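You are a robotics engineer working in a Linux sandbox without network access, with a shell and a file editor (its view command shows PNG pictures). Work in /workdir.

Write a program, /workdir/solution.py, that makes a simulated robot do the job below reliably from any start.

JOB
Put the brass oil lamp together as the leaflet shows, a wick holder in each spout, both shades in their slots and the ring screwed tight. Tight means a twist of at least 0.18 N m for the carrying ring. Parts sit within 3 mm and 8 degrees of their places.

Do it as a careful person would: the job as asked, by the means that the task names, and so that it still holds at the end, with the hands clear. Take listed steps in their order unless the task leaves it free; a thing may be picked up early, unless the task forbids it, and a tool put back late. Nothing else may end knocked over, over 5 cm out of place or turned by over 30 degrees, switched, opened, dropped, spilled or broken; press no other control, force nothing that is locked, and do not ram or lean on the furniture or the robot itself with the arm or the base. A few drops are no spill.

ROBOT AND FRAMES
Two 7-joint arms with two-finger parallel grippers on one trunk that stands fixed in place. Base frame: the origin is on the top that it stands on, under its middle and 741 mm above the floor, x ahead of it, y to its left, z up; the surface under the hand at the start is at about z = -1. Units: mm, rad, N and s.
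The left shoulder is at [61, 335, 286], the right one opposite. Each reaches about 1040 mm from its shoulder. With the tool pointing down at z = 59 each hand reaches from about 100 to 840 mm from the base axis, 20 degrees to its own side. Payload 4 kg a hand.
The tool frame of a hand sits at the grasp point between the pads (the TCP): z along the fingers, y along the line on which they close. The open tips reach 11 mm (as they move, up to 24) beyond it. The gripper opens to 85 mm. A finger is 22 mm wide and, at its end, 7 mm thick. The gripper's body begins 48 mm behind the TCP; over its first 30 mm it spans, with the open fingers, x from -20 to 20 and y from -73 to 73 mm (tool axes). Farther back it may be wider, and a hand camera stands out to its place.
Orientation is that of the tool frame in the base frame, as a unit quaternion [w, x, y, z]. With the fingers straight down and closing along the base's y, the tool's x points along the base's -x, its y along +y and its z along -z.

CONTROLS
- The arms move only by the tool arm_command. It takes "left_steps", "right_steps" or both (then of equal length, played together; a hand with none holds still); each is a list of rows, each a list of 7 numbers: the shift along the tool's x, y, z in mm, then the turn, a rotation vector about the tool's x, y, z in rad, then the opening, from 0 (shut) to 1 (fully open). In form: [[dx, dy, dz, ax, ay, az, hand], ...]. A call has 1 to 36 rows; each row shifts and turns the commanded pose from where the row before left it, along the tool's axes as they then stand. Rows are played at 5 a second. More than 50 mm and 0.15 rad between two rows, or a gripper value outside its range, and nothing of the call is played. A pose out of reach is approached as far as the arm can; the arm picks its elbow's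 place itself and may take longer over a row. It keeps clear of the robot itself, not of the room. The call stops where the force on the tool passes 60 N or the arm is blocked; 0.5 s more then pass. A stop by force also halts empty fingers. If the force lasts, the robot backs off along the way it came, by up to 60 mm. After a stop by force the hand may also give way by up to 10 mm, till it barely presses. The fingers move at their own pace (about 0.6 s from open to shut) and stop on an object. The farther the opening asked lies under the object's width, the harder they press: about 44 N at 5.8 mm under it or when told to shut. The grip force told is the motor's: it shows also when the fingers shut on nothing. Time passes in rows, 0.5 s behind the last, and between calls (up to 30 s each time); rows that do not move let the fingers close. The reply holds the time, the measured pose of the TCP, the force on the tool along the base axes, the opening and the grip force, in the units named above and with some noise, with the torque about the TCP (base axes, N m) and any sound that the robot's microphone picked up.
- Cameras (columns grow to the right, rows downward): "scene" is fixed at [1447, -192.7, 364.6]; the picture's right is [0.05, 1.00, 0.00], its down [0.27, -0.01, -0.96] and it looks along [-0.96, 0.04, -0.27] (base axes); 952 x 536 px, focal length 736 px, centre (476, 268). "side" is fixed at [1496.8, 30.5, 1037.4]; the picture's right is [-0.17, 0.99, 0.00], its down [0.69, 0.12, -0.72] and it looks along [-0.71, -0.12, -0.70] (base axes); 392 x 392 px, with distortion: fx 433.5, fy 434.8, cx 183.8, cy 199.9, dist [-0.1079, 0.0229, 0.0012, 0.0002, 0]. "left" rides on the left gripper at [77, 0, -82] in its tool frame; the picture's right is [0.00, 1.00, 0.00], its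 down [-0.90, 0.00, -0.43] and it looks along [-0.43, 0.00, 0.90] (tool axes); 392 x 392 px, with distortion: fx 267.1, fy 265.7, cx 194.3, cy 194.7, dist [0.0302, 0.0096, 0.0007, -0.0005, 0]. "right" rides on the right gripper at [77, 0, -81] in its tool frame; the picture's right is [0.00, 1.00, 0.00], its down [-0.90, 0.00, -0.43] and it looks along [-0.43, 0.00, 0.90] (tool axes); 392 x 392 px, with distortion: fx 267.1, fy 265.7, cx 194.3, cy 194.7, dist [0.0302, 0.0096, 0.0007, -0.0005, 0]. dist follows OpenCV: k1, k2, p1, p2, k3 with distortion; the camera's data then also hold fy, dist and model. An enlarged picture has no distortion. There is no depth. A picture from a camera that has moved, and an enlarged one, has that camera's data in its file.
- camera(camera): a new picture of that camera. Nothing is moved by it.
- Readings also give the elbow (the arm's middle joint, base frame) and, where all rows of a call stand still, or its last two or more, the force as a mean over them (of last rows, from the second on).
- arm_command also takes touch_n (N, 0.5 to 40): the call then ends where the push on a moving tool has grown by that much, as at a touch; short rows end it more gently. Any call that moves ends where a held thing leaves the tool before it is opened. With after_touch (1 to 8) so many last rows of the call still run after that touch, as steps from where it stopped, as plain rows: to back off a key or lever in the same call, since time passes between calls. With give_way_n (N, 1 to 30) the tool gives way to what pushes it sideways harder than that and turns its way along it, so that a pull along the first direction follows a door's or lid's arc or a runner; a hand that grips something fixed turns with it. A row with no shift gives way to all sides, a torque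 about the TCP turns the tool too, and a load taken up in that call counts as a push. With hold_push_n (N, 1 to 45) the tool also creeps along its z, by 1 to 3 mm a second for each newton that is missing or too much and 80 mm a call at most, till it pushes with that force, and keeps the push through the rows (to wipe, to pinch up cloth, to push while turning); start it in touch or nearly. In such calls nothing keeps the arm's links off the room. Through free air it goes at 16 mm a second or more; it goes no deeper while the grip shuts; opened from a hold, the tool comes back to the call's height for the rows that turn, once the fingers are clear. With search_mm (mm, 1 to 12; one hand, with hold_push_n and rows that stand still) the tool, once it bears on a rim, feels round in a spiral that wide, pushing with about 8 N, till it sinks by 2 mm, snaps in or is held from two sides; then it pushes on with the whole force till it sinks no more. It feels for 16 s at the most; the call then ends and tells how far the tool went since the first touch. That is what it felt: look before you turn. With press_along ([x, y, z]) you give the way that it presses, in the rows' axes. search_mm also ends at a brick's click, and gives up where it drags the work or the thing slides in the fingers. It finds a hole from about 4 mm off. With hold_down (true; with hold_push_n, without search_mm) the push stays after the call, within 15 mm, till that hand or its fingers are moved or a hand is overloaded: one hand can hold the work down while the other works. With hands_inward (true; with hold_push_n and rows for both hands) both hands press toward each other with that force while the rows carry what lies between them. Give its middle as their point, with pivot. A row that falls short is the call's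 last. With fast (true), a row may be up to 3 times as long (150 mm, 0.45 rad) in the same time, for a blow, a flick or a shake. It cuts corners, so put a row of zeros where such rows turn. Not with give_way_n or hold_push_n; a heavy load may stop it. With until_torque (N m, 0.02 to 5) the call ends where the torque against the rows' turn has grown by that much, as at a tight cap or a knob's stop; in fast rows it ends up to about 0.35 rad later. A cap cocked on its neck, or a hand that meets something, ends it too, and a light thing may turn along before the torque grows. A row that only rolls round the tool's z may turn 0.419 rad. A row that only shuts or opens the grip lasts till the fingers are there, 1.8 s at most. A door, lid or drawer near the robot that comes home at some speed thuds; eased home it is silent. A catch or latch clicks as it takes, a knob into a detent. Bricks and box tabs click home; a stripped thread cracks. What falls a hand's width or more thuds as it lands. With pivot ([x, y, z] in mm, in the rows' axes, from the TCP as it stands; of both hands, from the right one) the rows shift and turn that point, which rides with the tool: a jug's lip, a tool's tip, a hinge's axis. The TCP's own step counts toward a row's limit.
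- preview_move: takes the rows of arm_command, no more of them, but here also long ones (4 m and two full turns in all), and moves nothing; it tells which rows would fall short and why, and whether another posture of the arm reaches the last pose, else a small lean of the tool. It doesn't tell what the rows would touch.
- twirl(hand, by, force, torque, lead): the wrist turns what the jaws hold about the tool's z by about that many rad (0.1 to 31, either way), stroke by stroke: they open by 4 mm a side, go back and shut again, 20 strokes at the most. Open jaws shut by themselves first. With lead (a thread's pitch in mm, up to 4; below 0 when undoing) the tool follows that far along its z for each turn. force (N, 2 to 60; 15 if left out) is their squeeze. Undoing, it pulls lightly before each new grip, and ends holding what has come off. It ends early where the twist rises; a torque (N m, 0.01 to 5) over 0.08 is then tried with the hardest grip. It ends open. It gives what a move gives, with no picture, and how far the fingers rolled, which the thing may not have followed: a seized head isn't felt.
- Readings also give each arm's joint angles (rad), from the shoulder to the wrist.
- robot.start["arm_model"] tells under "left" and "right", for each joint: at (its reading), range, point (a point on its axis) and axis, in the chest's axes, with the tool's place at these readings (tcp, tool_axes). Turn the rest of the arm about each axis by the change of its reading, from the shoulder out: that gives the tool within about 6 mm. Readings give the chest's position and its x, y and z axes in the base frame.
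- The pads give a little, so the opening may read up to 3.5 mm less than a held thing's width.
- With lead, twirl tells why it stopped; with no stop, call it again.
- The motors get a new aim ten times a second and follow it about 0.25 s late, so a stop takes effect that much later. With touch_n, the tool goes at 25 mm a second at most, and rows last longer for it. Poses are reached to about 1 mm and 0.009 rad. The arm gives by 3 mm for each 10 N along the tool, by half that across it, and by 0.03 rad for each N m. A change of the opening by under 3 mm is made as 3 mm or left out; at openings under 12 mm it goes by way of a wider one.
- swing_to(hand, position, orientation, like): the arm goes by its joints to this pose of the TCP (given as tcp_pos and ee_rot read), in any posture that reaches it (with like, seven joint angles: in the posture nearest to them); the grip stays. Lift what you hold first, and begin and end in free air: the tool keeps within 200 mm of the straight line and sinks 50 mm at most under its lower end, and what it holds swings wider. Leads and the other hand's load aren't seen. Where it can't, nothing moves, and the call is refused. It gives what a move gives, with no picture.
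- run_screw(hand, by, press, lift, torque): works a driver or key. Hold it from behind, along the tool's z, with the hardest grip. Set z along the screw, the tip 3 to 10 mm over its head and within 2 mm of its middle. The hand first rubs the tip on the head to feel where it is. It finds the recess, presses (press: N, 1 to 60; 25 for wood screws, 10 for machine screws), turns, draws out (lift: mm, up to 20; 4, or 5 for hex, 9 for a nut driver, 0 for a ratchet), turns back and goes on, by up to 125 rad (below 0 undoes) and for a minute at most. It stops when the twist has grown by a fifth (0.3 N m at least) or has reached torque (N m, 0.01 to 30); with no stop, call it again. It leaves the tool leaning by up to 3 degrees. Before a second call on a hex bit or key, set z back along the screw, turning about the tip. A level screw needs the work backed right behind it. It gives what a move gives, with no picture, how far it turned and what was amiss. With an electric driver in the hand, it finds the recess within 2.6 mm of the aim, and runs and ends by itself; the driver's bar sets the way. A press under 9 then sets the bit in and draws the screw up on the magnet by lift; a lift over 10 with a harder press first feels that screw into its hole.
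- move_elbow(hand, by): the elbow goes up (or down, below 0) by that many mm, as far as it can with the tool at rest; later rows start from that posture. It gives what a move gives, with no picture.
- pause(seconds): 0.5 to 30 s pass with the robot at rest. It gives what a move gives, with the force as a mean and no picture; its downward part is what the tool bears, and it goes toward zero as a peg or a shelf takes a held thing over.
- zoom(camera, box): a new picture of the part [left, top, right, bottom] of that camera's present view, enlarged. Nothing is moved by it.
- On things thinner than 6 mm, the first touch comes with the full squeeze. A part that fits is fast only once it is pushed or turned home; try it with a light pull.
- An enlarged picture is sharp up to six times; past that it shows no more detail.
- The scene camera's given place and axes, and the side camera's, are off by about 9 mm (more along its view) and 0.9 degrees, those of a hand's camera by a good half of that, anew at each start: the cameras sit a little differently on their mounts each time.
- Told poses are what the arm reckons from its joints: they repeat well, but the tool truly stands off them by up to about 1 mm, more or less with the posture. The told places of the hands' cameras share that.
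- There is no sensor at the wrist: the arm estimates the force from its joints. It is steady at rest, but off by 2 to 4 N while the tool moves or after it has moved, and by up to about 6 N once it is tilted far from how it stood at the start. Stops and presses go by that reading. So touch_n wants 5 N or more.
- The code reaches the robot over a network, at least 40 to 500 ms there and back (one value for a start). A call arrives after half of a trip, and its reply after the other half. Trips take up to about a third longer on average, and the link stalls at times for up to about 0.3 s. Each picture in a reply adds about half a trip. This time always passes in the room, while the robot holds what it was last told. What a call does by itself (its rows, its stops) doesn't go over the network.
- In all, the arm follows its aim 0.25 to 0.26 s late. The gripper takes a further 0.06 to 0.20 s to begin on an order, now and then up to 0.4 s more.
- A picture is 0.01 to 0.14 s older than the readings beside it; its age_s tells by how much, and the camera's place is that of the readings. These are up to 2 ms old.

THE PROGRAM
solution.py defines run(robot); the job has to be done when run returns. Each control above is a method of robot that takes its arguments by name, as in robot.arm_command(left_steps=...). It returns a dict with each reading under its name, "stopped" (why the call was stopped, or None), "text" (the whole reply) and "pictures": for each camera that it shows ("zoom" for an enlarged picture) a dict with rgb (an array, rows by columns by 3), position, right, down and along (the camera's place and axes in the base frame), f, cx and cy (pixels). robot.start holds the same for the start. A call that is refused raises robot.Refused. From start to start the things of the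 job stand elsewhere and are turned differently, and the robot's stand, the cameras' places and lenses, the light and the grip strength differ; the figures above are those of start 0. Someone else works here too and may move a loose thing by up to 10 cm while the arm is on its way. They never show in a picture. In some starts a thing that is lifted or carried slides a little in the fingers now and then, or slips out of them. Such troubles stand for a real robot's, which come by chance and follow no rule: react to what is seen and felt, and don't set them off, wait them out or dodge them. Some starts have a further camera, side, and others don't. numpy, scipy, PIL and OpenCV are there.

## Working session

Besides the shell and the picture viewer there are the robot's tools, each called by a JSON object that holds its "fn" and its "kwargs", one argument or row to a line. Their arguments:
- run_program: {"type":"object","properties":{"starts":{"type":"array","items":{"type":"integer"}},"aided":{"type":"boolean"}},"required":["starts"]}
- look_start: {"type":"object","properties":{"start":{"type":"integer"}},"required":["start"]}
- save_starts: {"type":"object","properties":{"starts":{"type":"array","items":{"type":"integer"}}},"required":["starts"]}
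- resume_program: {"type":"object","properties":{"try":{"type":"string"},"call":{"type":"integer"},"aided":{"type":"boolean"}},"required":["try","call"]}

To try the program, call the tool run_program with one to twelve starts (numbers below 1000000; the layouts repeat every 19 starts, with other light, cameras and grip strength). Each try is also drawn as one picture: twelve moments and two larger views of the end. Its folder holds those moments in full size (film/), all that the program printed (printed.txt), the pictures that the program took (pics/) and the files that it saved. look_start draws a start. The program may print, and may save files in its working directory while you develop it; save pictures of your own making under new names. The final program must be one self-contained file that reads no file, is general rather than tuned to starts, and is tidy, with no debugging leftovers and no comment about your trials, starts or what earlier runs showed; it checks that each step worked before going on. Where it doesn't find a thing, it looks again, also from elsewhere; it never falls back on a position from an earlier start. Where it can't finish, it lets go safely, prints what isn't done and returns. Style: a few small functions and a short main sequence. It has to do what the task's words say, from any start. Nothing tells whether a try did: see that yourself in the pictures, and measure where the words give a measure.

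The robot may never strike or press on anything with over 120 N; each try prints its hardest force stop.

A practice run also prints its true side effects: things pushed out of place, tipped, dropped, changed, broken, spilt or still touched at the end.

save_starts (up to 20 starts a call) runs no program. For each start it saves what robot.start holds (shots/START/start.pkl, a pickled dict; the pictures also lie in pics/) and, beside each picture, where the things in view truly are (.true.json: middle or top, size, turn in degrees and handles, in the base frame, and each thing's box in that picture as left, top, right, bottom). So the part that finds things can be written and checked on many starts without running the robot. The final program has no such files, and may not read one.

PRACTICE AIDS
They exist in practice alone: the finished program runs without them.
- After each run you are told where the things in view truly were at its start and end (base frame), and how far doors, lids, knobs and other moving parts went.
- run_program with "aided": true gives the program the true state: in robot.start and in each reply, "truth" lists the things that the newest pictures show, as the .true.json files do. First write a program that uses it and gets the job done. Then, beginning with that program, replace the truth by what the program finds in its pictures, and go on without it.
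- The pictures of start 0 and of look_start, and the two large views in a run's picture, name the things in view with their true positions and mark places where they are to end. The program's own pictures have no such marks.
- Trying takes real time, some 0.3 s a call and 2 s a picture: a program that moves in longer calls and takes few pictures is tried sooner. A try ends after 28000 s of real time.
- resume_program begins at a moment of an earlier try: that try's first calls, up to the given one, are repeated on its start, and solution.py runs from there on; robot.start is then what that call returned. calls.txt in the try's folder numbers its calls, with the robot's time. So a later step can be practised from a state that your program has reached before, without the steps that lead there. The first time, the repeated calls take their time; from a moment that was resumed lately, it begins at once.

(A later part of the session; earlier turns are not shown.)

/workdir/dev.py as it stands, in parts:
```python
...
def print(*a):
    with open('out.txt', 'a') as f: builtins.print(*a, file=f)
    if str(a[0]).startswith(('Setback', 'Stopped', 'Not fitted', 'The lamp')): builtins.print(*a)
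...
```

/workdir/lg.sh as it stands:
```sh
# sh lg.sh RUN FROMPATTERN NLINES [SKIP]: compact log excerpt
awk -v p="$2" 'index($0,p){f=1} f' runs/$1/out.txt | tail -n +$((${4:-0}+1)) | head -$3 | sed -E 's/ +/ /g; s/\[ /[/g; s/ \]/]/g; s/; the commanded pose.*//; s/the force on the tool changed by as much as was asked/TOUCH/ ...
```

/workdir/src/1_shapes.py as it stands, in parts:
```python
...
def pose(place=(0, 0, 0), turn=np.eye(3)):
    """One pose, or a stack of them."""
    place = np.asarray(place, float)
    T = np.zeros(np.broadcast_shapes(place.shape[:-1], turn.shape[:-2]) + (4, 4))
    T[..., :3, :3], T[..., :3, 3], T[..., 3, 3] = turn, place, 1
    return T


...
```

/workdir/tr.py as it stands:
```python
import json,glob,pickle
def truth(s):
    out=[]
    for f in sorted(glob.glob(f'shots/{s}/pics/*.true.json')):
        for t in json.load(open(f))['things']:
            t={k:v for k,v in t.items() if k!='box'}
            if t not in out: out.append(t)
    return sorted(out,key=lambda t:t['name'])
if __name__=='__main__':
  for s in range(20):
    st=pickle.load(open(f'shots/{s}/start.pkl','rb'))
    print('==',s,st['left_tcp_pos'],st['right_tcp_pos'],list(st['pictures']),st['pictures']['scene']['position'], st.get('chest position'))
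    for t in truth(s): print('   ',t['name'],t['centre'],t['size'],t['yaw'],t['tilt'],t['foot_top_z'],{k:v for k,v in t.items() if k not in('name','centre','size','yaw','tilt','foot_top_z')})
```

{"fn": "run_program", "kwargs": {
  "starts": [1,5,6,7,13,19,2,3,8,9,10,11],
  "aided": true
}}

```text
start 1: the program ran to its end; ended at 1061 s after 730 calls; force stops 0; side effects: none; picture: runs/013_start1/film.png
truly, at the start (base frame, mm): lamp foot middle [171.0, -132.0, 96.0], turned 90.0 degrees; vase turning middle [-2.0, -217.0, 12.0], turned -51.0 degrees; ball turning middle [198.0, 316.0, 1.0], turned 62.0 degrees; oil font middle [177.0, -419.0, 9.0], turned -84.0 degrees; wick holder middle [78.0, -53.0, 10.0], turned -162.0 degrees; wick holder middle [191.0, 261.0, 10.0], turned -110.0 degrees; wick holder middle [165.0, -2.0, 10.0], turned -158.0 degrees; wick holder middle [7.0, -88.0, 10.0], turned -37.0 degrees; font cover middle [286.0, -476.0, -2.0], turned 133.0 degrees; shade arm middle [315.0, -223.0, -3.0], turned -93.0 degrees; lamp shade middle [172.0, 85.0, 31.0], turned 107.0 degrees; lamp shade middle [152.0, 154.0, 31.0], turned 107.0 degrees; spool turning middle [244.0, 238.0, 11.0], turned 154.0 degrees; wooden collar middle [279.0, -53.0, -3.0], turned 21.0 degrees; carrying ring middle [305.0, 317.0, -1.0], turned -137.0 degrees
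truly, at the end (base frame, mm): lamp foot middle [171.0, -132.0, 96.0], turned 90.0 degrees; vase turning middle [171.0, -131.0, 34.0], turned -50.0 degrees; ball turning middle [169.0, -132.0, 65.0], turned 46.0 degrees; oil font middle [170.0, -132.0, 93.0], turned -93.0 degrees; wick holder middle [216.0, -91.0, 112.0], turned -151.0 degrees; wick holder middle [125.0, -174.0, 112.0], turned -38.0 degrees; wick holder middle [212.0, -178.0, 112.0], turned 171.0 degrees; wick holder middle [129.0, -86.0, 112.0], turned -26.0 degrees; font cover middle [170.0, -131.0, 118.0], turned 131.0 degrees; shade arm middle [170.0, -132.0, 131.0], turned -93.0 degrees; lamp shade middle [174.0, -60.0, 160.0], turned 87.0 degrees; lamp shade middle [167.0, -203.0, 160.0], turned 87.0 degrees; spool turning middle [170.0, -132.0, 157.0], turned -164.0 degrees; wooden collar middle [171.0, -131.0, 183.0], turned 20.0 degrees; carrying ring middle [171.0, -132.0, 216.0], turned 145.0 degrees
Setback: the wick holder is not as it was.
Setback: the shade is not as it was.
The lamp is put together.

start 5: the program ran to its end; ended at 846 s after 669 calls; force stops 0; side effects: none; picture: runs/013_start5/film.png
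truly, at the start (base frame, mm): lamp foot middle [352.0, -408.0, 105.0], turned 26.0 degrees; vase turning middle [586.0, -523.0, 21.0], turned -96.0 degrees; ball turning middle [102.0, -152.0, 10.0], turned 19.0 degrees; oil font middle [486.0, -599.0, 18.0], turned 46.0 degrees; wick holder middle [322.0, 24.0, 18.0], turned 111.0 degrees; wick holder middle [348.0, 77.0, 18.0], turned -30.0 degrees; wick holder middle [481.0, -149.0, 18.0], turned 84.0 degrees; wick holder middle [395.0, 83.0, 18.0], turned -155.0 degrees; font cover middle [357.0, -95.0, 7.0], turned -9.0 degrees; shade arm middle [478.0, -249.0, 6.0], turned 114.0 degrees; lamp shade middle [223.0, 22.0, 39.0], turned 129.0 degrees; lamp shade middle [177.0, 77.0, 39.0], turned 129.0 degrees; spool turning middle [384.0, -199.0, 20.0], turned -28.0 degrees; wooden collar middle [109.0, -210.0, 6.0], turned -134.0 degrees; carrying ring middle [290.0, 151.0, 8.0], turned -10.0 degrees; oil lamp leaflet middle [203.0, -593.0, 132.0], turned 125.0 degrees
truly, at the end (base frame, mm): lamp foot middle [352.0, -409.0, 105.0], turned 26.0 degrees; vase turning middle [351.0, -409.0, 43.0], turned -114.0 degrees; ball turning middle [352.0, -409.0, 74.0], turned 89.0 degrees; oil font middle [352.0, -408.0, 102.0], turned 25.0 degrees; wick holder middle [330.0, -467.0, 120.0], turned 121.0 degrees; wick holder middle [293.0, -387.0, 120.0], turned -35.0 degrees; wick holder middle [373.0, -350.0, 120.0], turned 94.0 degrees; wick holder middle [409.0, -429.0, 120.0], turned -160.0 degrees; font cover middle [352.0, -409.0, 127.0], turned 1.0 degrees; shade arm middle [469.0, -252.0, 8.0], turned 114.0 degrees; lamp shade middle [223.0, 22.0, 39.0], turned 129.0 degrees; lamp shade middle [177.0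, 77.0, 39.0], turned 129.0 degrees; spool turning middle [384.0, -199.0, 20.0], turned -28.0 degrees; wooden collar middle [109.0, -210.0, 6.0], turned -134.0 degrees; carrying ring middle [290.0, 151.0, 8.0], turned -10.0 degrees; oil lamp leaflet middle [203.0, -593.0, 132.0], turned 125.0 degrees
Setback: the shade arm is not in the hand.
Setback: the shade arm is not in the hand.
Setback: the shade arm is not in the hand.
Setback: the shade arm is not in the hand.
Setback: the shade arm is not in the hand.
Setback: the shade arm is not in the hand.
Not fitted: shade arm, spool, collar, carrying ring, shade, shade.

start 6: the program ran to its end; ended at 848 s after 568 calls; force stops 0; side effects: none; picture: runs/013_start6/film.png
truly, at the start (base frame, mm): lamp foot middle [364.0, -155.0, 100.0], turned -36.0 degrees; vase turning middle [577.0, -18.0, 16.0], turned -81.0 degrees; ball turning middle [6.0, 123.0, 5.0], turned -93.0 degrees; oil font middle [670.0, -306.0, 13.0], turned 38.0 degrees; wick holder middle [91.0, -48.0, 3.0], turned 164.0 degrees; wick holder middle [290.0, -24.0, 14.0], turned 58.0 degrees; wick holder middle [454.0, -65.0, 14.0], turned 57.0 degrees; wick holder middle [326.0, 166.0, 14.0], turned -43.0 degrees; font cover middle [502.0, -243.0, 2.0], turned 10.0 degrees; shade arm middle [697.0, -123.0, 1.0], turned -20.0 degrees; lamp shade middle [263.0, 64.0, 35.0], turned 144.0 degrees; lamp shade middle [205.0, 106.0, 35.0], turned 144.0 degrees; spool turning middle [389.0, 6.0, 15.0], turned 145.0 degrees; wooden collar middle [35.0, 182.0, 1.0], turned 38.0 degrees; carrying ring middle [260.0, 198.0, 3.0], turned 164.0 degrees; oil lamp leaflet middle [458.0, -507.0, 128.0], turned 149.0 degrees
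truly, at the end (base frame, mm): lamp foot middle [364.0, -155.0, 100.0], turned -36.0 degrees; vase turning middle [363.0, -155.0, 38.0], turned -90.0 degrees; ball turning middle [364.0, -154.0, 69.0], turned -113.0 degrees; oil font middle [364.0, -155.0, 97.0], turned -36.0 degrees; wick holder middle [91.0, -48.0, 3.0], turned 164.0 degrees; wick holder middle [373.0, -216.0, 116.0], turned 97.0 degrees; wick holder middle [425.0, -145.0, 116.0], turned 81.0 degrees; wick holder middle [354.0, -94.0, 116.0], turned -49.0 degrees; font cover middle [502.0, -243.0, 2.0], turned 10.0 degrees; shade arm middle [697.0, -123.0, 1.0], turned -20.0 degrees; lamp shade middle [263.0, 64.0, 35.0], turned 144.0 degrees; lamp shade middle [205.0, 106.0, 35.0], turned 144.0 degrees; spool turning middle [460.0, 70.0, 15.0], turned 149.0 degrees; wooden collar middle [159.0, 10.0, 1.0], turned 18.0 degrees; carrying ring middle [520.0, -9.0, 23.0], turned -11.0 degrees; oil lamp leaflet middle [458.0, -507.0, 128.0], turned 149.0 degrees
Setback: the hand did not get to the wick holder.
Not fitted: wick holder, font cover, shade arm, spool, collar, carrying ring, shade, shade.

start 7: the program ran to its end; ended at 965 s after 528 calls; force stops 0; side effects: none; picture: runs/013_start7/film.png
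truly, at the start (base frame, mm): lamp foot middle [535.0, -120.0, 96.0], turned -65.0 degrees; vase turning middle [361.0, -16.0, 12.0], turned -75.0 degrees; ball turning middle [394.0, 64.0, 1.0], turned 101.0 degrees; oil font middle [666.0, -237.0, 9.0], turned -150.0 degrees; wick holder middle [66.0, 40.0, 10.0], turned 30.0 degrees; wick holder middle [222.0, 67.0, 10.0], turned 63.0 degrees; wick holder middle [319.0, 74.0, 10.0], turned 77.0 degrees; wick holder middle [213.0, -52.0, 10.0], turned -129.0 degrees; font cover middle [467.0, 149.0, -2.0], turned 89.0 degrees; shade arm middle [578.0, -363.0, -3.0], turned -62.0 degrees; lamp shade middle [253.0, 142.0, 31.0], turned 138.0 degrees; lamp shade middle [199.0, 190.0, 31.0], turned 138.0 degrees; spool turning middle [405.0, -71.0, 11.0], turned 25.0 degrees; wooden collar middle [88.0, 242.0, -3.0], turned -8.0 degrees; carrying ring middle [364.0, 167.0, -1.0], turned -29.0 degrees; oil lamp leaflet middle [415.0, -500.0, 124.0], turned 141.0 degrees
truly, at the end (base frame, mm): lamp foot middle [536.0, -120.0, 96.0], turned -62.0 degrees; vase turning middle [535.0, -120.0, 34.0], turned -67.0 degrees; ball turning middle [536.0, -120.0, 65.0], turned 131.0 degrees; oil font middle [535.0, -120.0, 93.0], turned -60.0 degrees; wick holder middle [596.0, -136.0, 111.0], turned -60.0 degrees; wick holder middle [552.0, -60.0, 111.0], turned 62.0 degrees; wick holder middle [475.0, -104.0, 111.0], turned 92.0 degrees; wick holder middle [519.0, -179.0, 111.0], turned -129.0 degrees; font cover middle [536.0, -120.0, 118.0], turned 73.0 degrees; shade arm middle [536.0, -120.0, 131.0], turned -63.0 degrees; lamp shade middle [569.0, -183.0, 160.0], turned 117.0 degrees; lamp shade middle [503.0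, -56.0, 160.0], turned 118.0 degrees; spool turning middle [536.0, -120.0, 157.0], turned 21.0 degrees; wooden collar middle [536.0, -120.0, 183.0], turned -26.0 degrees; carrying ring middle [536.0, -120.0, 216.0], turned -144.0 degrees; oil lamp leaflet middle [415.0, -500.0, 124.0], turned 141.0 degrees
Setback: the font is no longer there.
Setback: the shade is not as it was.
The lamp is put together.

start 13: the program ran to its end; ended at 839 s after 532 calls; force stops 0; side effects: none; picture: runs/013_start13/film.png
truly, at the start (base frame, mm): lamp foot middle [424.0, -165.0, 95.0], turned 33.0 degrees; vase turning middle [467.0, -31.0, 11.0], turned 49.0 degrees; ball turning middle [562.0, -151.0, 0.0], turned 168.0 degrees; oil font middle [536.0, -441.0, 8.0], turned -172.0 degrees; wick holder middle [-23.0, 158.0, 9.0], turned 145.0 degrees; wick holder middle [328.0, -87.0, 9.0], turned 21.0 degrees; wick holder middle [109.0, -167.0, 9.0], turned 101.0 degrees; wick holder middle [111.0, 264.0, 9.0], turned -1.0 degrees; font cover middle [517.0, -289.0, -3.0], turned -166.0 degrees; shade arm middle [661.0, -276.0, -4.0], turned -30.0 degrees; lamp shade middle [315.0, 68.0, 30.0], turned 139.0 degrees; lamp shade middle [260.0, 115.0, 30.0], turned 139.0 degrees; spool turning middle [381.0, 15.0, 10.0], turned 61.0 degrees; wooden collar middle [238.0, -136.0, -4.0], turned -1.0 degrees; carrying ring middle [195.0, 202.0, -2.0], turned 37.0 degrees; shade block middle [288.0, 92.0, -2.0], turned 139.0 degrees
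truly, at the end (base frame, mm): lamp foot middle [424.0, -165.0, 95.0], turned 33.0 degrees; vase turning middle [425.0, -165.0, 33.0], turned 48.0 degrees; ball turning middle [424.0, -165.0, 64.0], turned 144.0 degrees; oil font middle [424.0, -165.0, 92.0], turned -146.0 degrees; wick holder middle [436.0, -103.0, 111.0], turned -4.0 degrees; wick holder middle [413.0, -225.0, 111.0], turned 91.0 degrees; wick holder middle [484.0, -176.0, 111.0], turned 4.0 degrees; font cover middle [425.0, -166.0, 117.0], turned -161.0 degrees; shade arm middle [424.0, -164.0, 130.0], turned 32.0 degrees; lamp shade middle [486.0, -127.0, 160.0], turned -148.0 degrees; lamp shade middle [363.0, -203.0, 160.0], turned 31.0 degrees; spool turning middle [425.0, -165.0, 156.0], turned 48.0 degrees; wooden collar middle [425.0, -166.0, 182.0], turned -14.0 degrees; carrying ring middle [424.0, -165.0, 215.0], turned 84.0 degrees; oil lamp leaflet middle [319.0, -578.0, 123.0], turned 142.0 degrees
The lamp is put together.

start 19: the program ran to its end; ended at 892 s after 584 calls; force stops 0; side effects: none; picture: runs/013_start19/film.png
truly, at the start (base frame, mm): lamp foot middle [407.0, -155.0, 101.0], turned 144.0 degrees; vase turning middle [583.0, -25.0, 17.0], turned 152.0 degrees; ball turning middle [317.0, -40.0, 6.0], turned -113.0 degrees; oil font middle [690.0, -364.0, 14.0], turned -143.0 degrees; wick holder middle [161.0, -184.0, 14.0], turned -129.0 degrees; wick holder middle [537.0, -231.0, 14.0], turned -129.0 degrees; wick holder middle [459.0, 63.0, 14.0], turned -48.0 degrees; wick holder middle [330.0, -213.0, 14.0], turned 72.0 degrees; font cover middle [440.0, 6.0, 3.0], turned -46.0 degrees; shade arm middle [816.0, -222.0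, 2.0], turned -7.0 degrees; lamp shade middle [279.0, 65.0, 35.0], turned 164.0 degrees; lamp shade middle [210.0, 85.0, 35.0], turned 164.0 degrees; spool turning middle [300.0, 143.0, 16.0], turned -132.0 degrees; wooden collar middle [82.0, -39.0, 2.0], turned 155.0 degrees; carrying ring middle [388.0, 69.0, 4.0], turned -34.0 degrees; oil lamp leaflet middle [563.0, -509.0, 129.0], turned 147.0 degrees
truly, at the end (base frame, mm): lamp foot middle [407.0, -155.0, 101.0], turned 144.0 degrees; vase turning middle [407.0, -156.0, 39.0], turned 140.0 degrees; ball turning middle [407.0, -156.0, 70.0], turned -75.0 degrees; oil font middle [407.0, -155.0, 98.0], turned 143.0 degrees; wick holder middle [398.0, -93.0, 116.0], turned -135.0 degrees; wick holder middle [346.0, -163.0, 116.0], turned -122.0 degrees; wick holder middle [415.0, -217.0, 116.0], turned -38.0 degrees; wick holder middle [468.0, -146.0, 116.0], turned -57.0 degrees; font cover middle [407.0, -155.0, 123.0], turned -69.0 degrees; shade arm middle [407.0, -155.0, 136.0], turned -33.0 degrees; lamp shade middle [468.0, -194.0, 165.0], turned 146.0 degrees; lamp shade middle [347.0, -115.0, 165.0], turned 147.0 degrees; spool turning middle [408.0, -155.0, 162.0], turned -135.0 degrees; wooden collar middle [408.0, -154.0, 188.0], turned -136.0 degrees; carrying ring middle [407.0, -155.0, 221.0], turned -102.0 degrees; oil lamp leaflet middle [563.0, -509.0, 129.0], turned 147.0 degrees
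Setback: the shade is not as it was.
The lamp is put together.

start 2: the program ran to its end; ended at 859 s after 526 calls; force stops 0; side effects: none; picture: runs/013_start2/film.png
truly, at the start (base frame, mm): lamp foot middle [434.0, -124.0, 100.0], turned -150.0 degrees; vase turning middle [804.0, -241.0, 16.0], turned -95.0 degrees; ball turning middle [282.0, 196.0, 5.0], turned 18.0 degrees; oil font middle [637.0, -129.0, 13.0], turned -38.0 degrees; wick holder middle [557.0, 26.0, 14.0], turned 52.0 degrees; wick holder middle [271.0, 269.0, 14.0], turned 36.0 degrees; wick holder middle [352.0, 4.0, 14.0], turned -91.0 degrees; wick holder middle [259.0, -124.0, 14.0], turned -14.0 degrees; font cover middle [410.0, 120.0, 2.0], turned 151.0 degrees; shade arm middle [706.0, -35.0, 1.0], turned 158.0 degrees; lamp shade middle [301.0, 89.0, 35.0], turned 147.0 degrees; lamp shade middle [241.0, 129.0, 35.0], turned 147.0 degrees; spool turning middle [253.0, -186.0, 15.0], turned 145.0 degrees; wooden collar middle [184.0, 299.0, 1.0], turned 160.0 degrees; carrying ring middle [498.0, 82.0, 3.0], turned 176.0 degrees; oil lamp leaflet middle [644.0, -453.0, 128.0], turned 141.0 degrees
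truly, at the end (base frame, mm): lamp foot middle [436.0, -123.0, 100.0], turned -150.0 degrees; vase turning middle [436.0, -124.0, 38.0], turned -103.0 degrees; ball turning middle [436.0, -124.0, 69.0], turned 66.0 degrees; oil font middle [436.0, -123.0, 97.0], turned 30.0 degrees; wick holder middle [420.0, -183.0, 116.0], turned 50.0 degrees; wick holder middle [377.0, -107.0, 116.0], turned 35.0 degrees; wick holder middle [496.0, -140.0, 116.0], turned -90.0 degrees; wick holder middle [453.0, -64.0, 116.0], turned -14.0 degrees; font cover middle [436.0, -123.0, 122.0], turned 167.0 degrees; shade arm middle [436.0, -123.0, 135.0], turned -151.0 degrees; lamp shade middle [499.0, -89.0, 165.0], turned -151.0 degrees; lamp shade middle [373.0, -158.0, 165.0], turned -151.0 degrees; spool turning middle [436.0, -123.0, 161.0], turned 144.0 degrees; wooden collar middle [436.0, -124.0, 187.0], turned -153.0 degrees; carrying ring middle [436.0, -123.0, 220.0], turned 142.0 degrees; oil lamp leaflet middle [644.0, -453.0, 128.0], turned 141.0 degrees
Setback: the collar is not in the hand.
The lamp is put together.

start 3: the program ran to its end; ended at 763 s after 527 calls; force stops 0; side effects: none; picture: runs/013_start3/film.png
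truly, at the start (base frame, mm): lamp foot middle [544.0, -43.0, 101.0], turned 71.0 degrees; vase turning middle [419.0, -270.0, 17.0], turned -141.0 degrees; ball turning middle [497.0, -217.0, 6.0], turned -152.0 degrees; oil font middle [664.0, -387.0, 14.0], turned -113.0 degrees; wick holder middle [263.0, -41.0, 14.0], turned 31.0 degrees; wick holder middle [152.0, 162.0, 14.0], turned 36.0 degrees; wick holder middle [310.0, 241.0, 14.0], turned 160.0 degrees; wick holder middle [248.0, -111.0, 14.0], turned 125.0 degrees; font cover middle [784.0, -130.0, 3.0], turned 174.0 degrees; shade arm middle [696.0, -262.0, 2.0], turned 127.0 degrees; lamp shade middle [340.0, 40.0, 35.0], turned 175.0 degrees; lamp shade middle [269.0, 46.0, 35.0], turned 175.0 degrees; spool turning middle [367.0, -88.0, 16.0], turned 163.0 degrees; wooden collar middle [376.0, 104.0, 2.0], turned -136.0 degrees; carrying ring middle [192.0, 248.0, 4.0], turned -83.0 degrees; shade block middle [305.0, 43.0, 4.0], turned 175.0 degrees
truly, at the end (base frame, mm): lamp foot middle [544.0, -43.0, 101.0], turned 71.0 degrees; vase turning middle [544.0, -42.0, 39.0], turned -128.0 degrees; ball turning middle [544.0, -43.0, 70.0], turned -169.0 degrees; oil font middle [544.0, -42.0, 98.0], turned -109.0 degrees; wick holder middle [488.0, -69.0, 116.0], turned 13.0 degrees; wick holder middle [600.0, -15.0, 116.0], turned 172.0 degrees; wick holder middle [571.0, -98.0, 116.0], turned 106.0 degrees; font cover middle [544.0, -43.0, 123.0], turned 170.0 degrees; shade arm middle [544.0, -43.0, 136.0], turned -103.0 degrees; lamp shade middle [527.0, -113.0, 165.0], turned -103.0 degrees; lamp shade middle [561.0, 27.0, 165.0], turned -103.0 degrees; spool turning middle [544.0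, -42.0, 162.0], turned 165.0 degrees; wooden collar middle [544.0, -43.0, 188.0], turned -138.0 degrees; carrying ring middle [544.0, -43.0, 221.0], turned 77.0 degrees; oil lamp leaflet middle [447.0, -476.0, 128.0], turned 142.0 degrees
The lamp is put together.

start 8: the program ran to its end; ended at 1136 s after 604 calls; force stops 0; side effects: none; picture: runs/013_start8/film.png
truly, at the start (base frame, mm): lamp foot middle [402.0, -162.0, 96.0], turned 32.0 degrees; vase turning middle [278.0, -62.0, 12.0], turned -128.0 degrees; ball turning middle [236.0, 174.0, 1.0], turned 150.0 degrees; oil font middle [548.0, -296.0, 9.0], turned 167.0 degrees; wick holder middle [448.0, 46.0, 10.0], turned -101.0 degrees; wick holder middle [73.0, -4.0, 10.0], turned -162.0 degrees; wick holder middle [415.0, 104.0, 10.0], turned -1.0 degrees; wick holder middle [293.0, -251.0, 10.0], turned 12.0 degrees; font cover middle [533.0, -58.0, -2.0], turned -14.0 degrees; shade arm middle [682.0, -465.0, -3.0], turned -29.0 degrees; lamp shade middle [230.0, 23.0, 31.0], turned 116.0 degrees; lamp shade middle [198.0, 88.0, 31.0], turned 116.0 degrees; spool turning middle [420.0, -3.0, 11.0], turned -171.0 degrees; wooden collar middle [371.0, 80.0, -3.0], turned -60.0 degrees; carrying ring middle [295.0, 123.0, -1.0], turned -29.0 degrees; oil lamp leaflet middle [349.0, -548.0, 124.0], turned 142.0 degrees
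truly, at the end (base frame, mm): lamp foot middle [402.0, -163.0, 96.0], turned 32.0 degrees; vase turning middle [401.0, -163.0, 34.0], turned -88.0 degrees; ball turning middle [401.0, -163.0, 65.0], turned -177.0 degrees; oil font middle [402.0, -162.0, 93.0], turned -147.0 degrees; wick holder middle [415.0, -101.0, 112.0], turned -98.0 degrees; wick holder middle [389.0, -223.0, 112.0], turned 155.0 degrees; wick holder middle [463.0, -175.0, 112.0], turned -14.0 degrees; wick holder middle [341.0, -149.0, 112.0], turned 14.0 degrees; font cover middle [401.0, -163.0, 118.0], turned -13.0 degrees; shade arm middle [402.0, -163.0, 131.0], turned 35.0 degrees; lamp shade middle [343.0, -204.0, 161.0], turned 34.0 degrees; lamp shade middle [460.0, -121.0, 161.0], turned 36.0 degrees; spool turning middle [402.0, -164.0, 157.0], turned 107.0 degrees; wooden collar middle [402.0, -163.0, 183.0], turned -71.0 degrees; carrying ring middle [402.0, -163.0, 216.0], turned -88.0 degrees; oil lamp leaflet middle [349.0, -548.0, 124.0], turned 142.0 degrees
Setback: the wick holder is not as it was.
Setback: the left hand did not get through.
The lamp is put together.

start 9: the program ran to its end; ended at 1026 s after 596 calls; force stops 0; side effects: none; picture: runs/013_start9/film.png
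truly, at the start (base frame, mm): lamp foot middle [243.0, -117.0, 95.0], turned 139.0 degrees; vase turning middle [450.0, -96.0, 11.0], turned -39.0 degrees; ball turning middle [520.0, -168.0, 0.0], turned 24.0 degrees; oil font middle [582.0, -323.0, 8.0], turned 73.0 degrees; wick holder middle [360.0, 154.0, 9.0], turned 107.0 degrees; wick holder middle [277.0, 39.0, 9.0], turned -74.0 degrees; wick holder middle [261.0, 199.0, 9.0], turned 9.0 degrees; wick holder middle [323.0, 128.0, 9.0], turned -72.0 degrees; font cover middle [597.0, -149.0, -3.0], turned 82.0 degrees; shade arm middle [710.0, -245.0, -4.0], turned 155.0 degrees; lamp shade middle [242.0, 109.0, 30.0], turned 132.0 degrees; lamp shade middle [194.0, 163.0, 30.0], turned 132.0 degrees; spool turning middle [383.0, 116.0, 10.0], turned -148.0 degrees; wooden collar middle [475.0, -1.0, -4.0], turned -27.0 degrees; carrying ring middle [185.0, 284.0, -2.0], turned -146.0 degrees; oil lamp leaflet middle [422.0, -533.0, 123.0], turned 131.0 degrees
truly, at the end (base frame, mm): lamp foot middle [243.0, -117.0, 95.0], turned 138.0 degrees; vase turning middle [242.0, -118.0, 33.0], turned -56.0 degrees; ball turning middle [242.0, -117.0, 64.0], turned -10.0 degrees; oil font middle [243.0, -117.0, 92.0], turned 141.0 degrees; wick holder middle [249.0, -178.0, 110.0], turned 113.0 degrees; wick holder middle [237.0, -55.0, 110.0], turned -84.0 degrees; wick holder middle [182.0, -123.0, 110.0], turned -45.0 degrees; wick holder middle [304.0, -111.0, 110.0], turned -82.0 degrees; font cover middle [242.0, -117.0, 117.0], turned 104.0 degrees; shade arm middle [242.0, -117.0, 130.0], turned 142.0 degrees; lamp shade middle [299.0, -162.0, 159.0], turned 142.0 degrees; lamp shade middle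 [186.0, -73.0, 159.0], turned 142.0 degrees; spool turning middle [243.0, -118.0, 156.0], turned 174.0 degrees; wooden collar middle [242.0, -117.0, 182.0], turned -23.0 degrees; carrying ring middle [243.0, -117.0, 215.0], turned 28.0 degrees; oil lamp leaflet middle [422.0, -533.0, 123.0], turned 131.0 degrees
Setback: the font cover is no longer there.
The lamp is put together.

start 10: the program ran to its end; ended at 744 s after 1558 calls; force stops 0; side effects: none; picture: runs/013_start10/film.png
truly, at the start (base frame, mm): lamp foot middle [405.0, -79.0, 101.0], turned 84.0 degrees; vase turning middle [543.0, -289.0, 17.0], turned 145.0 degrees; ball turning middle [295.0, 26.0, 6.0], turned 114.0 degrees; oil font middle [671.0, -150.0, 14.0], turned 18.0 degrees; wick holder middle [508.0, -219.0, 14.0], turned -2.0 degrees; wick holder middle [352.0, 55.0, 14.0], turned 177.0 degrees; wick holder middle [286.0, -149.0, 14.0], turned -12.0 degrees; wick holder middle [235.0, 200.0, 14.0], turned 43.0 degrees; font cover middle [580.0, -11.0, 3.0], turned 60.0 degrees; shade arm middle [797.0, -222.0, 2.0], turned -103.0 degrees; lamp shade middle [202.0, 67.0, 35.0], turned 125.0 degrees; lamp shade middle [161.0, 126.0, 35.0], turned 125.0 degrees; spool turning middle [394.0, 128.0, 16.0], turned -91.0 degrees; wooden collar middle [250.0, -20.0, 2.0], turned 104.0 degrees; carrying ring middle [64.0, 215.0, 4.0], turned -57.0 degrees; oil lamp leaflet middle [398.0, -426.0, 128.0], turned 155.0 degrees
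truly, at the end (base frame, mm): lamp foot middle [405.0, -79.0, 101.0], turned 84.0 degrees; vase turning middle [405.0, -80.0, 39.0], turned 113.0 degrees; ball turning middle [405.0, -79.0, 70.0], turned 76.0 degrees; oil font middle [405.0, -78.0, 98.0], turned 84.0 degrees; wick holder middle [366.0, -31.0, 116.0], turned 7.0 degrees; wick holder middle [445.0, -126.0, 116.0], turned 171.0 degrees; font cover middle [405.0, -79.0, 123.0], turned 69.0 degrees; shade arm middle [405.0, -78.0, 136.0], turned -95.0 degrees; lamp shade middle [202.0, 67.0, 35.0], turned 125.0 degrees; lamp shade middle [161.0, 126.0, 35.0], turned 125.0 degrees; spool turning middle [405.0, -79.0, 162.0], turned -94.0 degrees; wooden collar middle [405.0, -79.0, 188.0], turned 99.0 degrees; carrying ring middle [340.0, 109.0, 23.0], turned -110.0 degrees; shade block middle [181.0, 96.0, 4.0], turned 125.0 degrees; wick board middle [130.0, 23.0, 4.0], turned 146.0 degrees
Setback: the left hand did not get through.
Setback: the right hand is boxed in.
Setback: the right hand is boxed in.
Setback: the right hand is boxed in.
Setback: the right hand is boxed in.
Setback: the right hand is boxed in.
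Setback: the right hand is boxed in.
Setback: the right hand is boxed in.
Setback: the right hand is boxed in.
Setback: the right hand is boxed in.
Setback: the right hand is boxed in.
Setback: the right hand is boxed in.
Setback: the right hand is boxed in.
Stopped: the right hand is boxed in.
Not fitted: carrying ring, shade, shade.

start 11: the program ran to its end; ended at 881 s after 550 calls; force stops 0; side effects: none; picture: runs/013_start11/film.png
truly, at the start (base frame, mm): lamp foot middle [360.0, -185.0, 103.0], turned -44.0 degrees; vase turning middle [521.0, -54.0, 19.0], turned -6.0 degrees; ball turning middle [307.0, 127.0, 8.0], turned -48.0 degrees; oil font middle [568.0, -262.0, 16.0], turned 118.0 degrees; wick holder middle [152.0, 226.0, 17.0], turned 129.0 degrees; wick holder middle [409.0, -41.0, 17.0], turned 172.0 degrees; wick holder middle [232.0, 194.0, 17.0], turned 138.0 degrees; wick holder middle [365.0, 164.0, 17.0], turned 34.0 degrees; font cover middle [622.0, -156.0, 5.0], turned -131.0 degrees; shade arm middle [745.0, -184.0, 4.0], turned 139.0 degrees; lamp shade middle [229.0, 90.0, 38.0], turned 151.0 degrees; lamp shade middle [166.0, 125.0, 38.0], turned 151.0 degrees; spool turning middle [301.0, -39.0, 18.0], turned -33.0 degrees; wooden collar middle [172.0, -174.0, 4.0], turned 138.0 degrees; carrying ring middle [388.0, 97.0, 6.0], turned 2.0 degrees; oil lamp leaflet middle [523.0, -511.0, 131.0], turned 140.0 degrees
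truly, at the end (base frame, mm): lamp foot middle [329.0, -227.0, 103.0], turned -44.0 degrees; vase turning middle [328.0, -228.0, 41.0], turned -22.0 degrees; ball turning middle [329.0, -227.0, 72.0], turned 139.0 degrees; oil font middle [329.0, -227.0, 100.0], turned 138.0 degrees; wick holder middle [390.0, -224.0, 119.0], turned 177.0 degrees; wick holder middle [267.0, -231.0, 119.0], turned 174.0 degrees; wick holder middle [326.0, -166.0, 119.0], turned 96.0 degrees; wick holder middle [331.0, -290.0, 119.0], turned 37.0 degrees; font cover middle [329.0, -227.0, 125.0], turned -143.0 degrees; shade arm middle [329.0, -227.0, 138.0], turned 139.0 degrees; lamp shade middle [274.0, -180.0, 168.0], turned 139.0 degrees; lamp shade middle [383.0, -275.0, 168.0], turned 139.0 degrees; spool turning middle [329.0, -227.0, 164.0], turned -29.0 degrees; wooden collar middle [329.0, -227.0, 190.0], turned 141.0 degrees; carrying ring middle [329.0, -227.0, 223.0], turned 71.0 degrees; oil lamp leaflet middle [523.0, -511.0, 131.0], turned 140.0 degrees
Setback: the lamp is not where it was.
The lamp is put together.
```

```bash
cd /workdir; cp -r src /tmp/src_013; for s in 1 5 6 7 13 19 2 3 8 9 10 11; do echo "$s $(grep felt runs/013_start$s/out.txt | cut -c1-40) true $(python -c "
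from tr import truth
print([t for t in truth($s) if 'foot' in t['name']][0]['centre'][2]-105)") twist $(grep '   twist' runs/013_start$s/out.txt | awk '{printf "%s ",$2}') thud $(grep -c thud runs/013_start$s/out.txt) notsit $(grep -c 'sits.*False' runs/013_start$s/out.txt)"; done; W=190 sh lg.sh 013_start5 "== shade arm" 12 | sed -E 's/ q \[[^]]*\]//'; W=190 sh lg.sh 013_start2 "== collar" 10 | sed -E 's/ q \[[^]]*\]//'; grep -B3 felt runs/013_start5/out.txt | sed -E 's/ +/ /g' | cut -c1-150
```

```text
1    felt table -9.0 -> -9.5 true -9.0 twist 0.02 0.02 0.01 0.02 0.02 0.02 0.04 0.0 0.39  thud 0 notsit 3
5    felt table -1.1 -> -0.7 true 0.0 twist  thud 0 notsit 8
6    felt table -6.0 -> -5.7 true -5.0 twist  thud 0 notsit 0
7    felt table -11.5 -> -9.8 true -9.0 twist -0.03 0.01 0.03 0.03 0.03 0.04 0.02 0.03 0.07 0.47  thud 0 notsit 2
13    felt table -8.7 -> -10.5 true -10.0 twist 0.02 0.02 0.03 0.04 -0.01 0.03 0.02 0.03 0.23 0.56  thud 0 notsit 2
19    felt table -5.2 -> -4.7 true -4.0 twist 0.01 0.02 0.02 0.0 0.02 0.03 0.01 -0.01 -0.01 0.07 0.21 0.42  thud 0 notsit 3
2    felt table -4.7 -> -5.8 true -5.0 twist -0.01 0.03 0.01 -0.04 0.03 0.03 0.02 0.09 0.02 0.46  thud 0 notsit 2
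3    felt table -3.7 -> -4.9 true -4.0 twist 0.02 0.03 0.0 0.02 0.03 0.02 0.04 0.02 0.18 0.42  thud 0 notsit 4
8    felt table -8.4 -> -9.2 true -9.0 twist 0.03 0.02 0.02 -0.02 0.02 0.04 0.04 0.03 0.21 0.42  thud 0 notsit 2
9    felt table -10.6 -> -10.5 true -10.0 twist 0.03 0.0 0.02 0.04 0.03 0.0 0.01 0.04 0.21 0.43  thud 0 notsit 3
10    felt table -3.5 -> -5.1 true -4.0 twist  thud 0 notsit 0
11    felt table -4.2 -> -2.1 true -2.0 twist 0.02 0.03 0.02 0.02 0.02 0.02 0.01 0.16 0.4  thud 0 notsit 4
== shade arm [480.77 -250.05 -0.72] [113.88 0. -0.] cpu 48 call 256
 plans 20
#258 t375.9 travel l [338.1 -378.2 359.3] [-64.6 -30.08 179.94] w 62.0 F [0.9, 0.6, -1.1] Mz -0.3
#259 t381.3 swing l [380.1 559.9 380.4] [29.9 0.08 -179] w 62.0 F [0.7, -0.4, -0.3] Mz 0.02
#263 t386.6 set_out r [468.7 -221.7 94.5] [-65.9 -25.21 179] w 27.6 F [-0.5, 2.3, -0.3] Mz 0.2
 plan right take [-66.12 25.] leave [-154.48 25.] w 16 [-6.34 -0. 27.17]
#266 t388.2 take r [471.9 -231.8 69.] [-66.4 -25.09 179] w 27.6 F [-1.2, 1.8, 0.4] Mz 0.27
#268 t390.7 take r [477.4 -243.7 26.9] [-65.9 -24.62 -179] w 27.6 F [-0.3, 2.4, 0.7] Mz 0.24
#269 t391.7 stay r [477.2 -243.8 26.9] [-66.0 -24.64 -179] w 16.0 F [-0.8, 2.1, 1.3] Mz 0.19
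#270 t393.3 take r [471.9 -231.5 69.5] [-65.8 -25.12 179] w 0.0 F [-0.5, 1.1, 0.2] Mz 0.23 stopped in row 6: the held thing left the tool
 !! take the shade arm is not in the hand
 !! advance the shade arm is not in the hand
== collar [186.73 298.81 -5.82] [-0. -0. -0.] cpu 55 call 317
 plans 379
#319 t504.2 travel l [417. -112. 359.5] [-30.8 -19.88 179] w 41.6 F [0.0, -0.2, -3.8] Mz -0.11
#320 t507.9 swing l [379.5 560.2 380.] [29.9 -0.19 179] w 41.6 F [1.4, -0.4, -2.0] Mz 0.11
#324 t515.9 set_out r [192.8 282.8 94.] [104.9 -14.84 -179] w 44.8 F [-0.7, 0.5, 2.0] Mz -0.1
 plan right take [105. 15.] leave [104.49 15.] w 31.5 [-4.83 -0. 26.34]
#327 t518.3 take r [185.3 289.8 64.9] [105.0 -15.32 179] w 44.8 F [-2.2, 1.2, 1.6] Mz -0.18
#329 t521.5 take r [184. 297.6 20.3] [104.9 -14.84 -179] w 44.8 F [0.1, 1.4, 2.3] Mz 0.09
#330 t523.1 stay r [184.2 297.5 20.5] [104.9 -14.84 -179] w 31.2 F [0.1, 1.4, 2.3] Mz 0.09
#331 t524.9 take r [186.3 288.2 69.2] [104.9 -14.91 -180] w 1.1 F [-1.0, -0.2, -0.4] Mz -0.27 stopped in row 6: the held thing left the tool
#56 t73.5 travel r [ 239.2 -129.3 33.4] [ -0.11 0.11 -179.89] w 0.0 F [0.0, -0.8, 0.7] Mz 0.12 q [ 0.7 0.5 -0.2 2.4 0.5 0.2 -1.4]
#57 t76.8 feel_table r [ 239.7 -129.5 23.7] [ -0.23 0. -179.89] w 0.0 F [-0.7, -0.2, 1.5] Mz 0.3 q [ 0.7 0.6 -0.2 2.4 0.5 0.2 -1.4] stopped in row 13 
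#59 t77.9 feel_table r [ 240.3 -129.4 93.8] [ 0.34 -0.23 -179.77] w 0.0 F [0.2, 0.7, 0.4] Mz 0.08 q [ 0.5 0.4 -0.5 2.4 0.3 0.5 -1.2]
 felt table -1.1 -> -0.7
```

```bash
cd /workdir && W=170 sh lg.sh 013_start5 "== shade arm" 200 12 | sed -E 's/ q \[[^]]*\]?//' | grep -E "==|plan |take|table|stay.*w (1|0)" | grep -v -E " (6[0-9]|7[0-9])\.?[0-9]?\] .*w 2" | head -50; grep -h "grip_force" -r runs/013_start5/printed.txt | head -2
```

```text
 table -0.7 foot [352.42 -408.73 -0.72] [-154.48 0. 0.] missing [] [('spool', 386, -200, 0), ('carry', 292, 157, 101), ('shade', 177, 77, 0), ('colla', 112, -212, 0), ('s
== shade arm [466. -253.69 -0.73] [113.88 -0. 0.] cpu 58 call 312
 plan right take [-66.12 25.] leave [-154.48 25.] w 16 [-6.34 -0. 27.17]
#321 t449.8 take r [464.7 -249.9 26.9] [-65.9 -25.39 179] w 28.3 F [0.6, 2.5, -0.2] Mz 0.02
#322 t451.0 stay r [464.6 -250. 27.1] [-66.0 -25.37 179] w 12.0 F [0.0, 1.8, 0.3] Mz 0.03
 !! take the shade arm is not in the hand
 table -0.7 foot [352.42 -408.73 -0.72] [-154.48 0. 0.] missing [] [('spool', 386, -200, 0), ('carry', 292, 157, 101), ('colla', 112, -212, 0), ('shade', 224, 22, 1), ('s
== shade arm [466.54 -251.66 -0.67] [114.07 -0. 0.] cpu 70 call 366
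 plan right take [114.07 25.] leave [-154.48 25.] w 16 [-6.34 -0. 27.17]
#375 t512.6 take r [470.7 -259.9 26.2] [113.9 -24.89 -179] w 28.9 F [0.8, -1.3, 0.5] Mz 0.13
#376 t513.8 stay r [470.4 -260. 26.6] [113.9 -24.89 -179] w 12.0 F [-0.4, -1.6, 1.8] Mz 0.04
 !! take the shade arm is not in the hand
 table -0.7 foot [352.42 -408.73 -0.72] [-154.48 0. 0.] missing [] [('spool', 386, -200, 0), ('carry', 292, 157, 101), ('colla', 112, -212, 0), ('shade', 224, 22, 1), ('s
== shade arm [468.59 -252.37 -0.74] [113.86 0. 0.] cpu 77 call 414
 plan right take [-66.14 -20.] leave [25.52 -20.] w 16 [5.13 -0. 27.67]
#423 t570.3 take r [471.6 -256. 27.2] [-66.1 20.16 179] w 28.9 F [0.8, 1.2, 0.2] Mz 0.26
#424 t571.5 stay r [471.4 -256.1 27.4] [-66.1 20.16 179] w 12.0 F [0.2, 0.6, 0.3] Mz 0.33
 !! take the shade arm is not in the hand
 table -0.7 foot [352.42 -408.73 -0.72] [-154.48 0. 0.] missing [] [('spool', 386, -200, 0), ('carry', 292, 157, 101), ('colla', 112, -212, 0), ('shade', 224, 22, 1), ('s
== shade arm [468.58 -252.79 -0.7] [113.87 0. 0.] cpu 85 call 466
 plan right take [113.87 -20.] leave [25.52 -20.] w 16 [5.13 -0. 27.67]
#475 t626.5 take r [466.9 -248.1 27.] [114.0 20.22 -179] w 28.9 F [0.3, 0.9, 0.3] Mz 0.22
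#476 t627.7 stay r [466.9 -248.1 26.8] [114.0 20.22 -179] w 12.0 F [1.1, 1.5, 0.4] Mz 0.14
 !! take the shade arm is not in the hand
 table -0.7 foot [352.42 -408.73 -0.72] [-154.48 0. 0.] missing ['shade arm'] [('spool', 386, -200, 0), ('carry', 292, 157, 101), ('colla', 112, -212, 0), ('shade', 224, 
 table -0.7 foot [352.42 -408.73 -0.72] [-154.48 0. 0.] missing [] [('spool', 386, -200, 0), ('carry', 292, 157, 101), ('colla', 112, -212, 0), ('shade', 224, 22, 1), ('s
 table -0.7 foot [352.42 -408.73 -0.72] [-154.48 0. 0.] missing [] [('spool', 386, -200, 0), ('carry', 292, 157, 101), ('colla', 112, -212, 0), ('shade', 180, 79, 3), ('s
== shade arm [469.45 -250.82 -0.61] [113.79 -0. -0.] cpu 118 call 614
 plan right take [113.79 50.] leave [-154.48 50.] w 16 [-12.49 -0. 24.22]
#621 t789.9 take r [482.6 -282.3 58.3] [113.4 -49.91 -179] w 28.3 F [0.8, -0.2, 2.1] Mz 0.18
#623 t792.5 take r [473.9 -260.7 24.7] [114.0 -49.91 179] w 28.3 F [1.9, 2.0, 1.1] Mz 0.29
#624 t793.7 stay r [473.7 -260.9 24.6] [114.1 -50.41 179] w 12.0 F [1.0, 1.0, 1.6] Mz 0.33
 !! take the shade arm is not in the hand
 table -0.7 foot [352.42 -408.73 -0.72] [-154.48 0. 0.] missing [] [('spool', 386, -200, 0), ('carry', 292, 157, 101), ('colla', 112, -212, 0), ('shade', 225, 23, 1), ('s
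```

```bash
cd /workdir && cat > ctx.sh <<'EOF'
# sh ctx.sh RUN PATTERN BEFORE AFTER [MAX]: compact context of a pattern
grep -m ${5:-1} -B$3 -A$4 -E "$2" runs/$1/out.txt | sed -E 's/ +/ /g; s/\[ /[/g; s/ \]/]/g; s/; the commanded pose.*//; s/the force on the tool changed by as much as was asked/TOUCH/; s/ \((left|right) hand\)//; s/([0-9]\.[0-9])[0-9]/\1/g; s/ Mz [-.0-9]+ q \[[^]]*\]//' | cut -c1-${W:-200}
EOF
sh ctx.sh 013_start8 "did not get through" 7 14; echo; sh ctx.sh 013_start10 "did not get through" 7 34
```

```text
 plan left take [-15. 20.] leave [-24.6 20.] w 28 [-13. -0. 44.6]
#351 t628.4 take l [407.9 -0.7 80.3] [-15.0 -19.9 179.9] w 40.3 F [-0.7, 0.3, 1.4]
#353 t631.9 take l [418.1 -2.2 37.3] [-14.9 -20.0 -179.9] w 40.3 F [-1.3, 0.1, 3.3]
#354 t633.5 stay l [418.2 -2.2 37.8] [-14.9 -20.0 -179.9] w 27.5 F [-0.8, -0.2, 4.0]
#355 t635.9 take l [397.9 3. 109.2] [-14.9 -20.2 -179.9] w 28.0 F [-1.6, 1.6, 1.6]
 took [420.6 -3.7 -9.2] [-15. 0. -0.] err [0.6 -0.7 -0.2] true yaw -171.0 tilt 0 pic 100 q [0.9]
#357 t637.4 travel l [397.5 2.7 108.7] [-14.9 -20.0 -179.9] w 0.0 F [-1.9, 1.2, 1.7] stopped in row 1: the held thing left the tool
 !! advance the left hand did not get through
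Setback: the left hand did not get through.
#358 t639.1 stay l [397.5 2.7 108.7] [-14.9 -20.0 -179.9] w 41.3 F [-1.8, 1.2, 1.6]
#360 t641.8 let_go l [377.5 8.3 180.6] [-14.9 -20.2 -179.9] w 41.3 F [-0.4, 1.1, 3.0]
#362 t645.6 travel l [378.2 7. 359.8] [-14.9 -20.0 -179.9] w 41.3 F [-1.2, 1.8, 2.3]
#363 t647.2 stay l [378.2 7.1 359.4] [-14.9 -20.0 -179.9] w 84.8 F [-1.2, 1.9, 2.3]
== spool [411.5 22.8 4.5] [151.0 0.0 89.3] cpu 69 call 365
 plans 67
#369 t657.6 set_out l [454.4 100.8 72.9] [60.9 44.5 179.8] w 40.3 F [-1.9, -2.7, -0.1]
 plan left take [61.0 -44.3] leave [-24.6 45.] w 28 [-25.8 -0. 40.8]
#372 t660.6 take l [442.3 82.3 51.7] [60.8 45.2 179.8] w 40.3 F [-2.5, -1.4, 0.5]
#374 t664.1 take l [432.7 65. 15.7] [60.8 45.1 179.7] w 40.3 F [-1.8, -0.6, 2.1]
#375 t665.5 stay l [432.3 65.1 16.] [60.8 45.1 179.7] w 27.5 F [-0.9, 0.1, 2.4]
#376 t668.0 take l [454.5 102.6 72.1] [61.0 45.1 -179.9] w 27.5 F [-1.3, -3.2, -1.8]
 took [409.8 23.0 4.9] [-108.5 89.7 -169.6] err [0.5 -0.4 -0.1] true yaw 151.0 tilt 90 pic 103 q [0.9]

#354 t517.8 set_out l [10.3 179.5 67.] [33.4 -55.2 178.7] w 52.4 F [0.0, -1.4, 2.4]
 plan left take [32.3 55.1] leave [45. -45.] w 39 [17.3 -0. 41.1]
#357 t519.3 take l [28.5 191.8 50.1] [34.8 -54.9 177.8] w 52.4 F [-1.9, -1.3, 3.0]
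#359 t522.0 take l [49.8 205.2 16.9] [34.0 -55.4 178.6] w 52.4 F [-0.8, -0.3, 3.8]
#360 t523.7 stay l [49.8 205.4 17.9] [33.9 -55.6 178.8] w 38.9 F [-0.1, -0.9, 5.5]
#361 t525.8 take l [8.2 179.7 65.9] [34.9 -55. 177.6] w 38.9 F [-0.7, -1.1, 1.4]
 took [86.5 229.2 7.7] [-56.9 -1.1 100.2] err [0.8 0.0 -0.9] true yaw -57.0 tilt 101 pic 74 q [0.8]
 !! advance the left hand did not get through
Setback: the left hand did not get through.
#362 preview 12 left hand would fall short: row 7, 8, 9, 10, 11, 12 (row 7: joint 6, 7 at its end (1 is at the shoulder); short by 15.0 mm and 0.12 rad; another posture of the arm reaches the last pos
#363 preview 12 left hand would fall short: row 8, 9, 10, 11, 12 (row 8: joint 7 at its end (1 is at the shoulder); short by 4.0 mm and 0.07 rad; another posture of the arm reaches the last pose)
#365 t533.4 travel l [-101.4 -159.1 36.4] [-15.7 -56.3 -179.1] w 38.9 F [0.8, -1.7, -0.1]
 in hand moved [0.6 0.3 -0.0] [-0.7 0.0 0.8] err [0.3 -0.9 -0.6] true yaw -106.0 tilt 102 pic 75 q [0.8 0.8 0.8 0.8 0.9 0.9 0.9]
#368 t535.4 put_down l [-103.3 -158.5 25.6] [-14.2 -56.6 -179.8] w 38.9 F [0.6, -1.3, -0.7]
#369 t537.9 lower l [-103.7 -158.6 17.4] [-14.0 -56.8 179.8] w 38.9 F [0.1, -0.9, 1.4] stopped in row 8: TOUCH
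#370 t538.9 stay l [-103.7 -158.6 17.4] [-14.6 -56.5 -179.4] w 51.5 F [-0.3, -1.1, 1.2]
#372 t540.8 let_go l [-151.8 -146.8 66.2] [-14.6 -56.5 -179.4] w 51.5 F [1.0, 0.0, 2.1]
#374 t543.9 travel l [-150.7 -145.4 359.6] [-14.0 -56.3 179.6] w 51.5 F [0.0, -0.8, -0.7]
#375 t545.1 stay l [-150.6 -145.4 359.7] [-14.0 -56.3 179.6] w 85.1 F [0.0, -0.8, -0.8]
== carrying ring [-60. -170. 7.9] [-105. 0. 101.] cpu 60 call 380
 plans 0
 plans 28
#382 t563.6 swing l [379.8 560.1 380.5] [29.9 -0.1 179.8] w 85.1 F [-1.6, -0.2, -0.3]
#383 preview 14 right hand would fall short: row 10, 11, 12, 13, 14 (row 10: joint 6, 7 at its end (1 is at the shoulder); short by 81.0 mm and 0.15 rad; another posture of the arm reaches the last po
#384 preview 14 right hand would fall short: row 10, 11, 12, 13, 14 (row 10: joint 6, 7 at its end (1 is at the shoulder); short by 81.0 mm and 0.15 rad; another posture of the arm reaches the last po
#388 t573.0 set_out r [-132.3 -152.2 83.1] [165.0 36.3 -179.8] w 52.4 F [-0.7, 0.4, -1.4]
 plan right take [165. -36.] leave [165. 65.] w 39 [-23.9 -0. 31.7]
#391 t574.5 take r [-114.8 -157.1 58.2] [162.1 36.3 177.0] w 52.4 F [1.5, 1.5, -1.0]
#393 t577.0 take r [-97.4 -161.8 20.3] [161.7 36.6 176.6] w 52.9 F [0.6, -0.5, -0.8]
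#394 t578.7 stay r [-98.1 -162.4 21.5] [161.8 36.5 176.6] w 38.9 F [-1.7, -1.0, 6.2]
#395 t580.7 take r [-132. -153.1 80.9] [162.0 36.6 176.5] w 38.9 F [-0.2, -0.3, -1.9]
 took [-60.5 -171.5 8.1] [73.8 -2.5 -101.6] err [1.7 -1.2 -1.1] true yaw -105.0 tilt 101 pic 81 q [0.8]
#396 preview 12 right hand would fall short: row 4, 5, 6, 7, 8 (row 4: joint 4 at its end (1 is at the shoulder); short by 34.0 mm and 0.15 rad; another posture of the arm reaches the last pose)
#398 t589.0 travel r [360.2 104.6 108.9] [164.6 -65.1 -179.8] w 38.4 F [1.6, 2.9, -0.1]
#399 t590.0 travel r [360. 104.3 48.2] [164.4 -65.0 -179.7] w 38.4 F [2.3, 3.1, -1.7]
 in hand moved [1.3 0.6 -1.6] [-4.1 1.2 -3.9] err [-0.9 0.6 0.2] true yaw -113.0 tilt 7 pic 82 q [0.4 0.4 0.5 0.5 0.5 0.5 0.5]
#402 t591.8 put_down r [358.4 105. 37.] [156.1 -63.0 -167.7] w 38.4 F [0.7, 1.7, -1.0]
#403 t594.0 lower r [358.6 104.3 30.1] [155.7 -63.6 -166.9] w 38.4 F [2.1, 4.2, -1.6] stopped in row 8: TOUCH
#404 t595.0 stay r [358.7 104.3 30.2] [155.5 -63.5 -166.9] w 52.4 F [2.2, 4.1, -1.2]
#406 t598.8 let_go r [412.4 92.1 71.4] [155.2 -62.9 -168.4] w 52.4 F [0.7, 3.9, -2.1]
== carrying ring [340. 110. -5.1] [75. 0. 0.] cpu 63 call 406
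 plans 16
```

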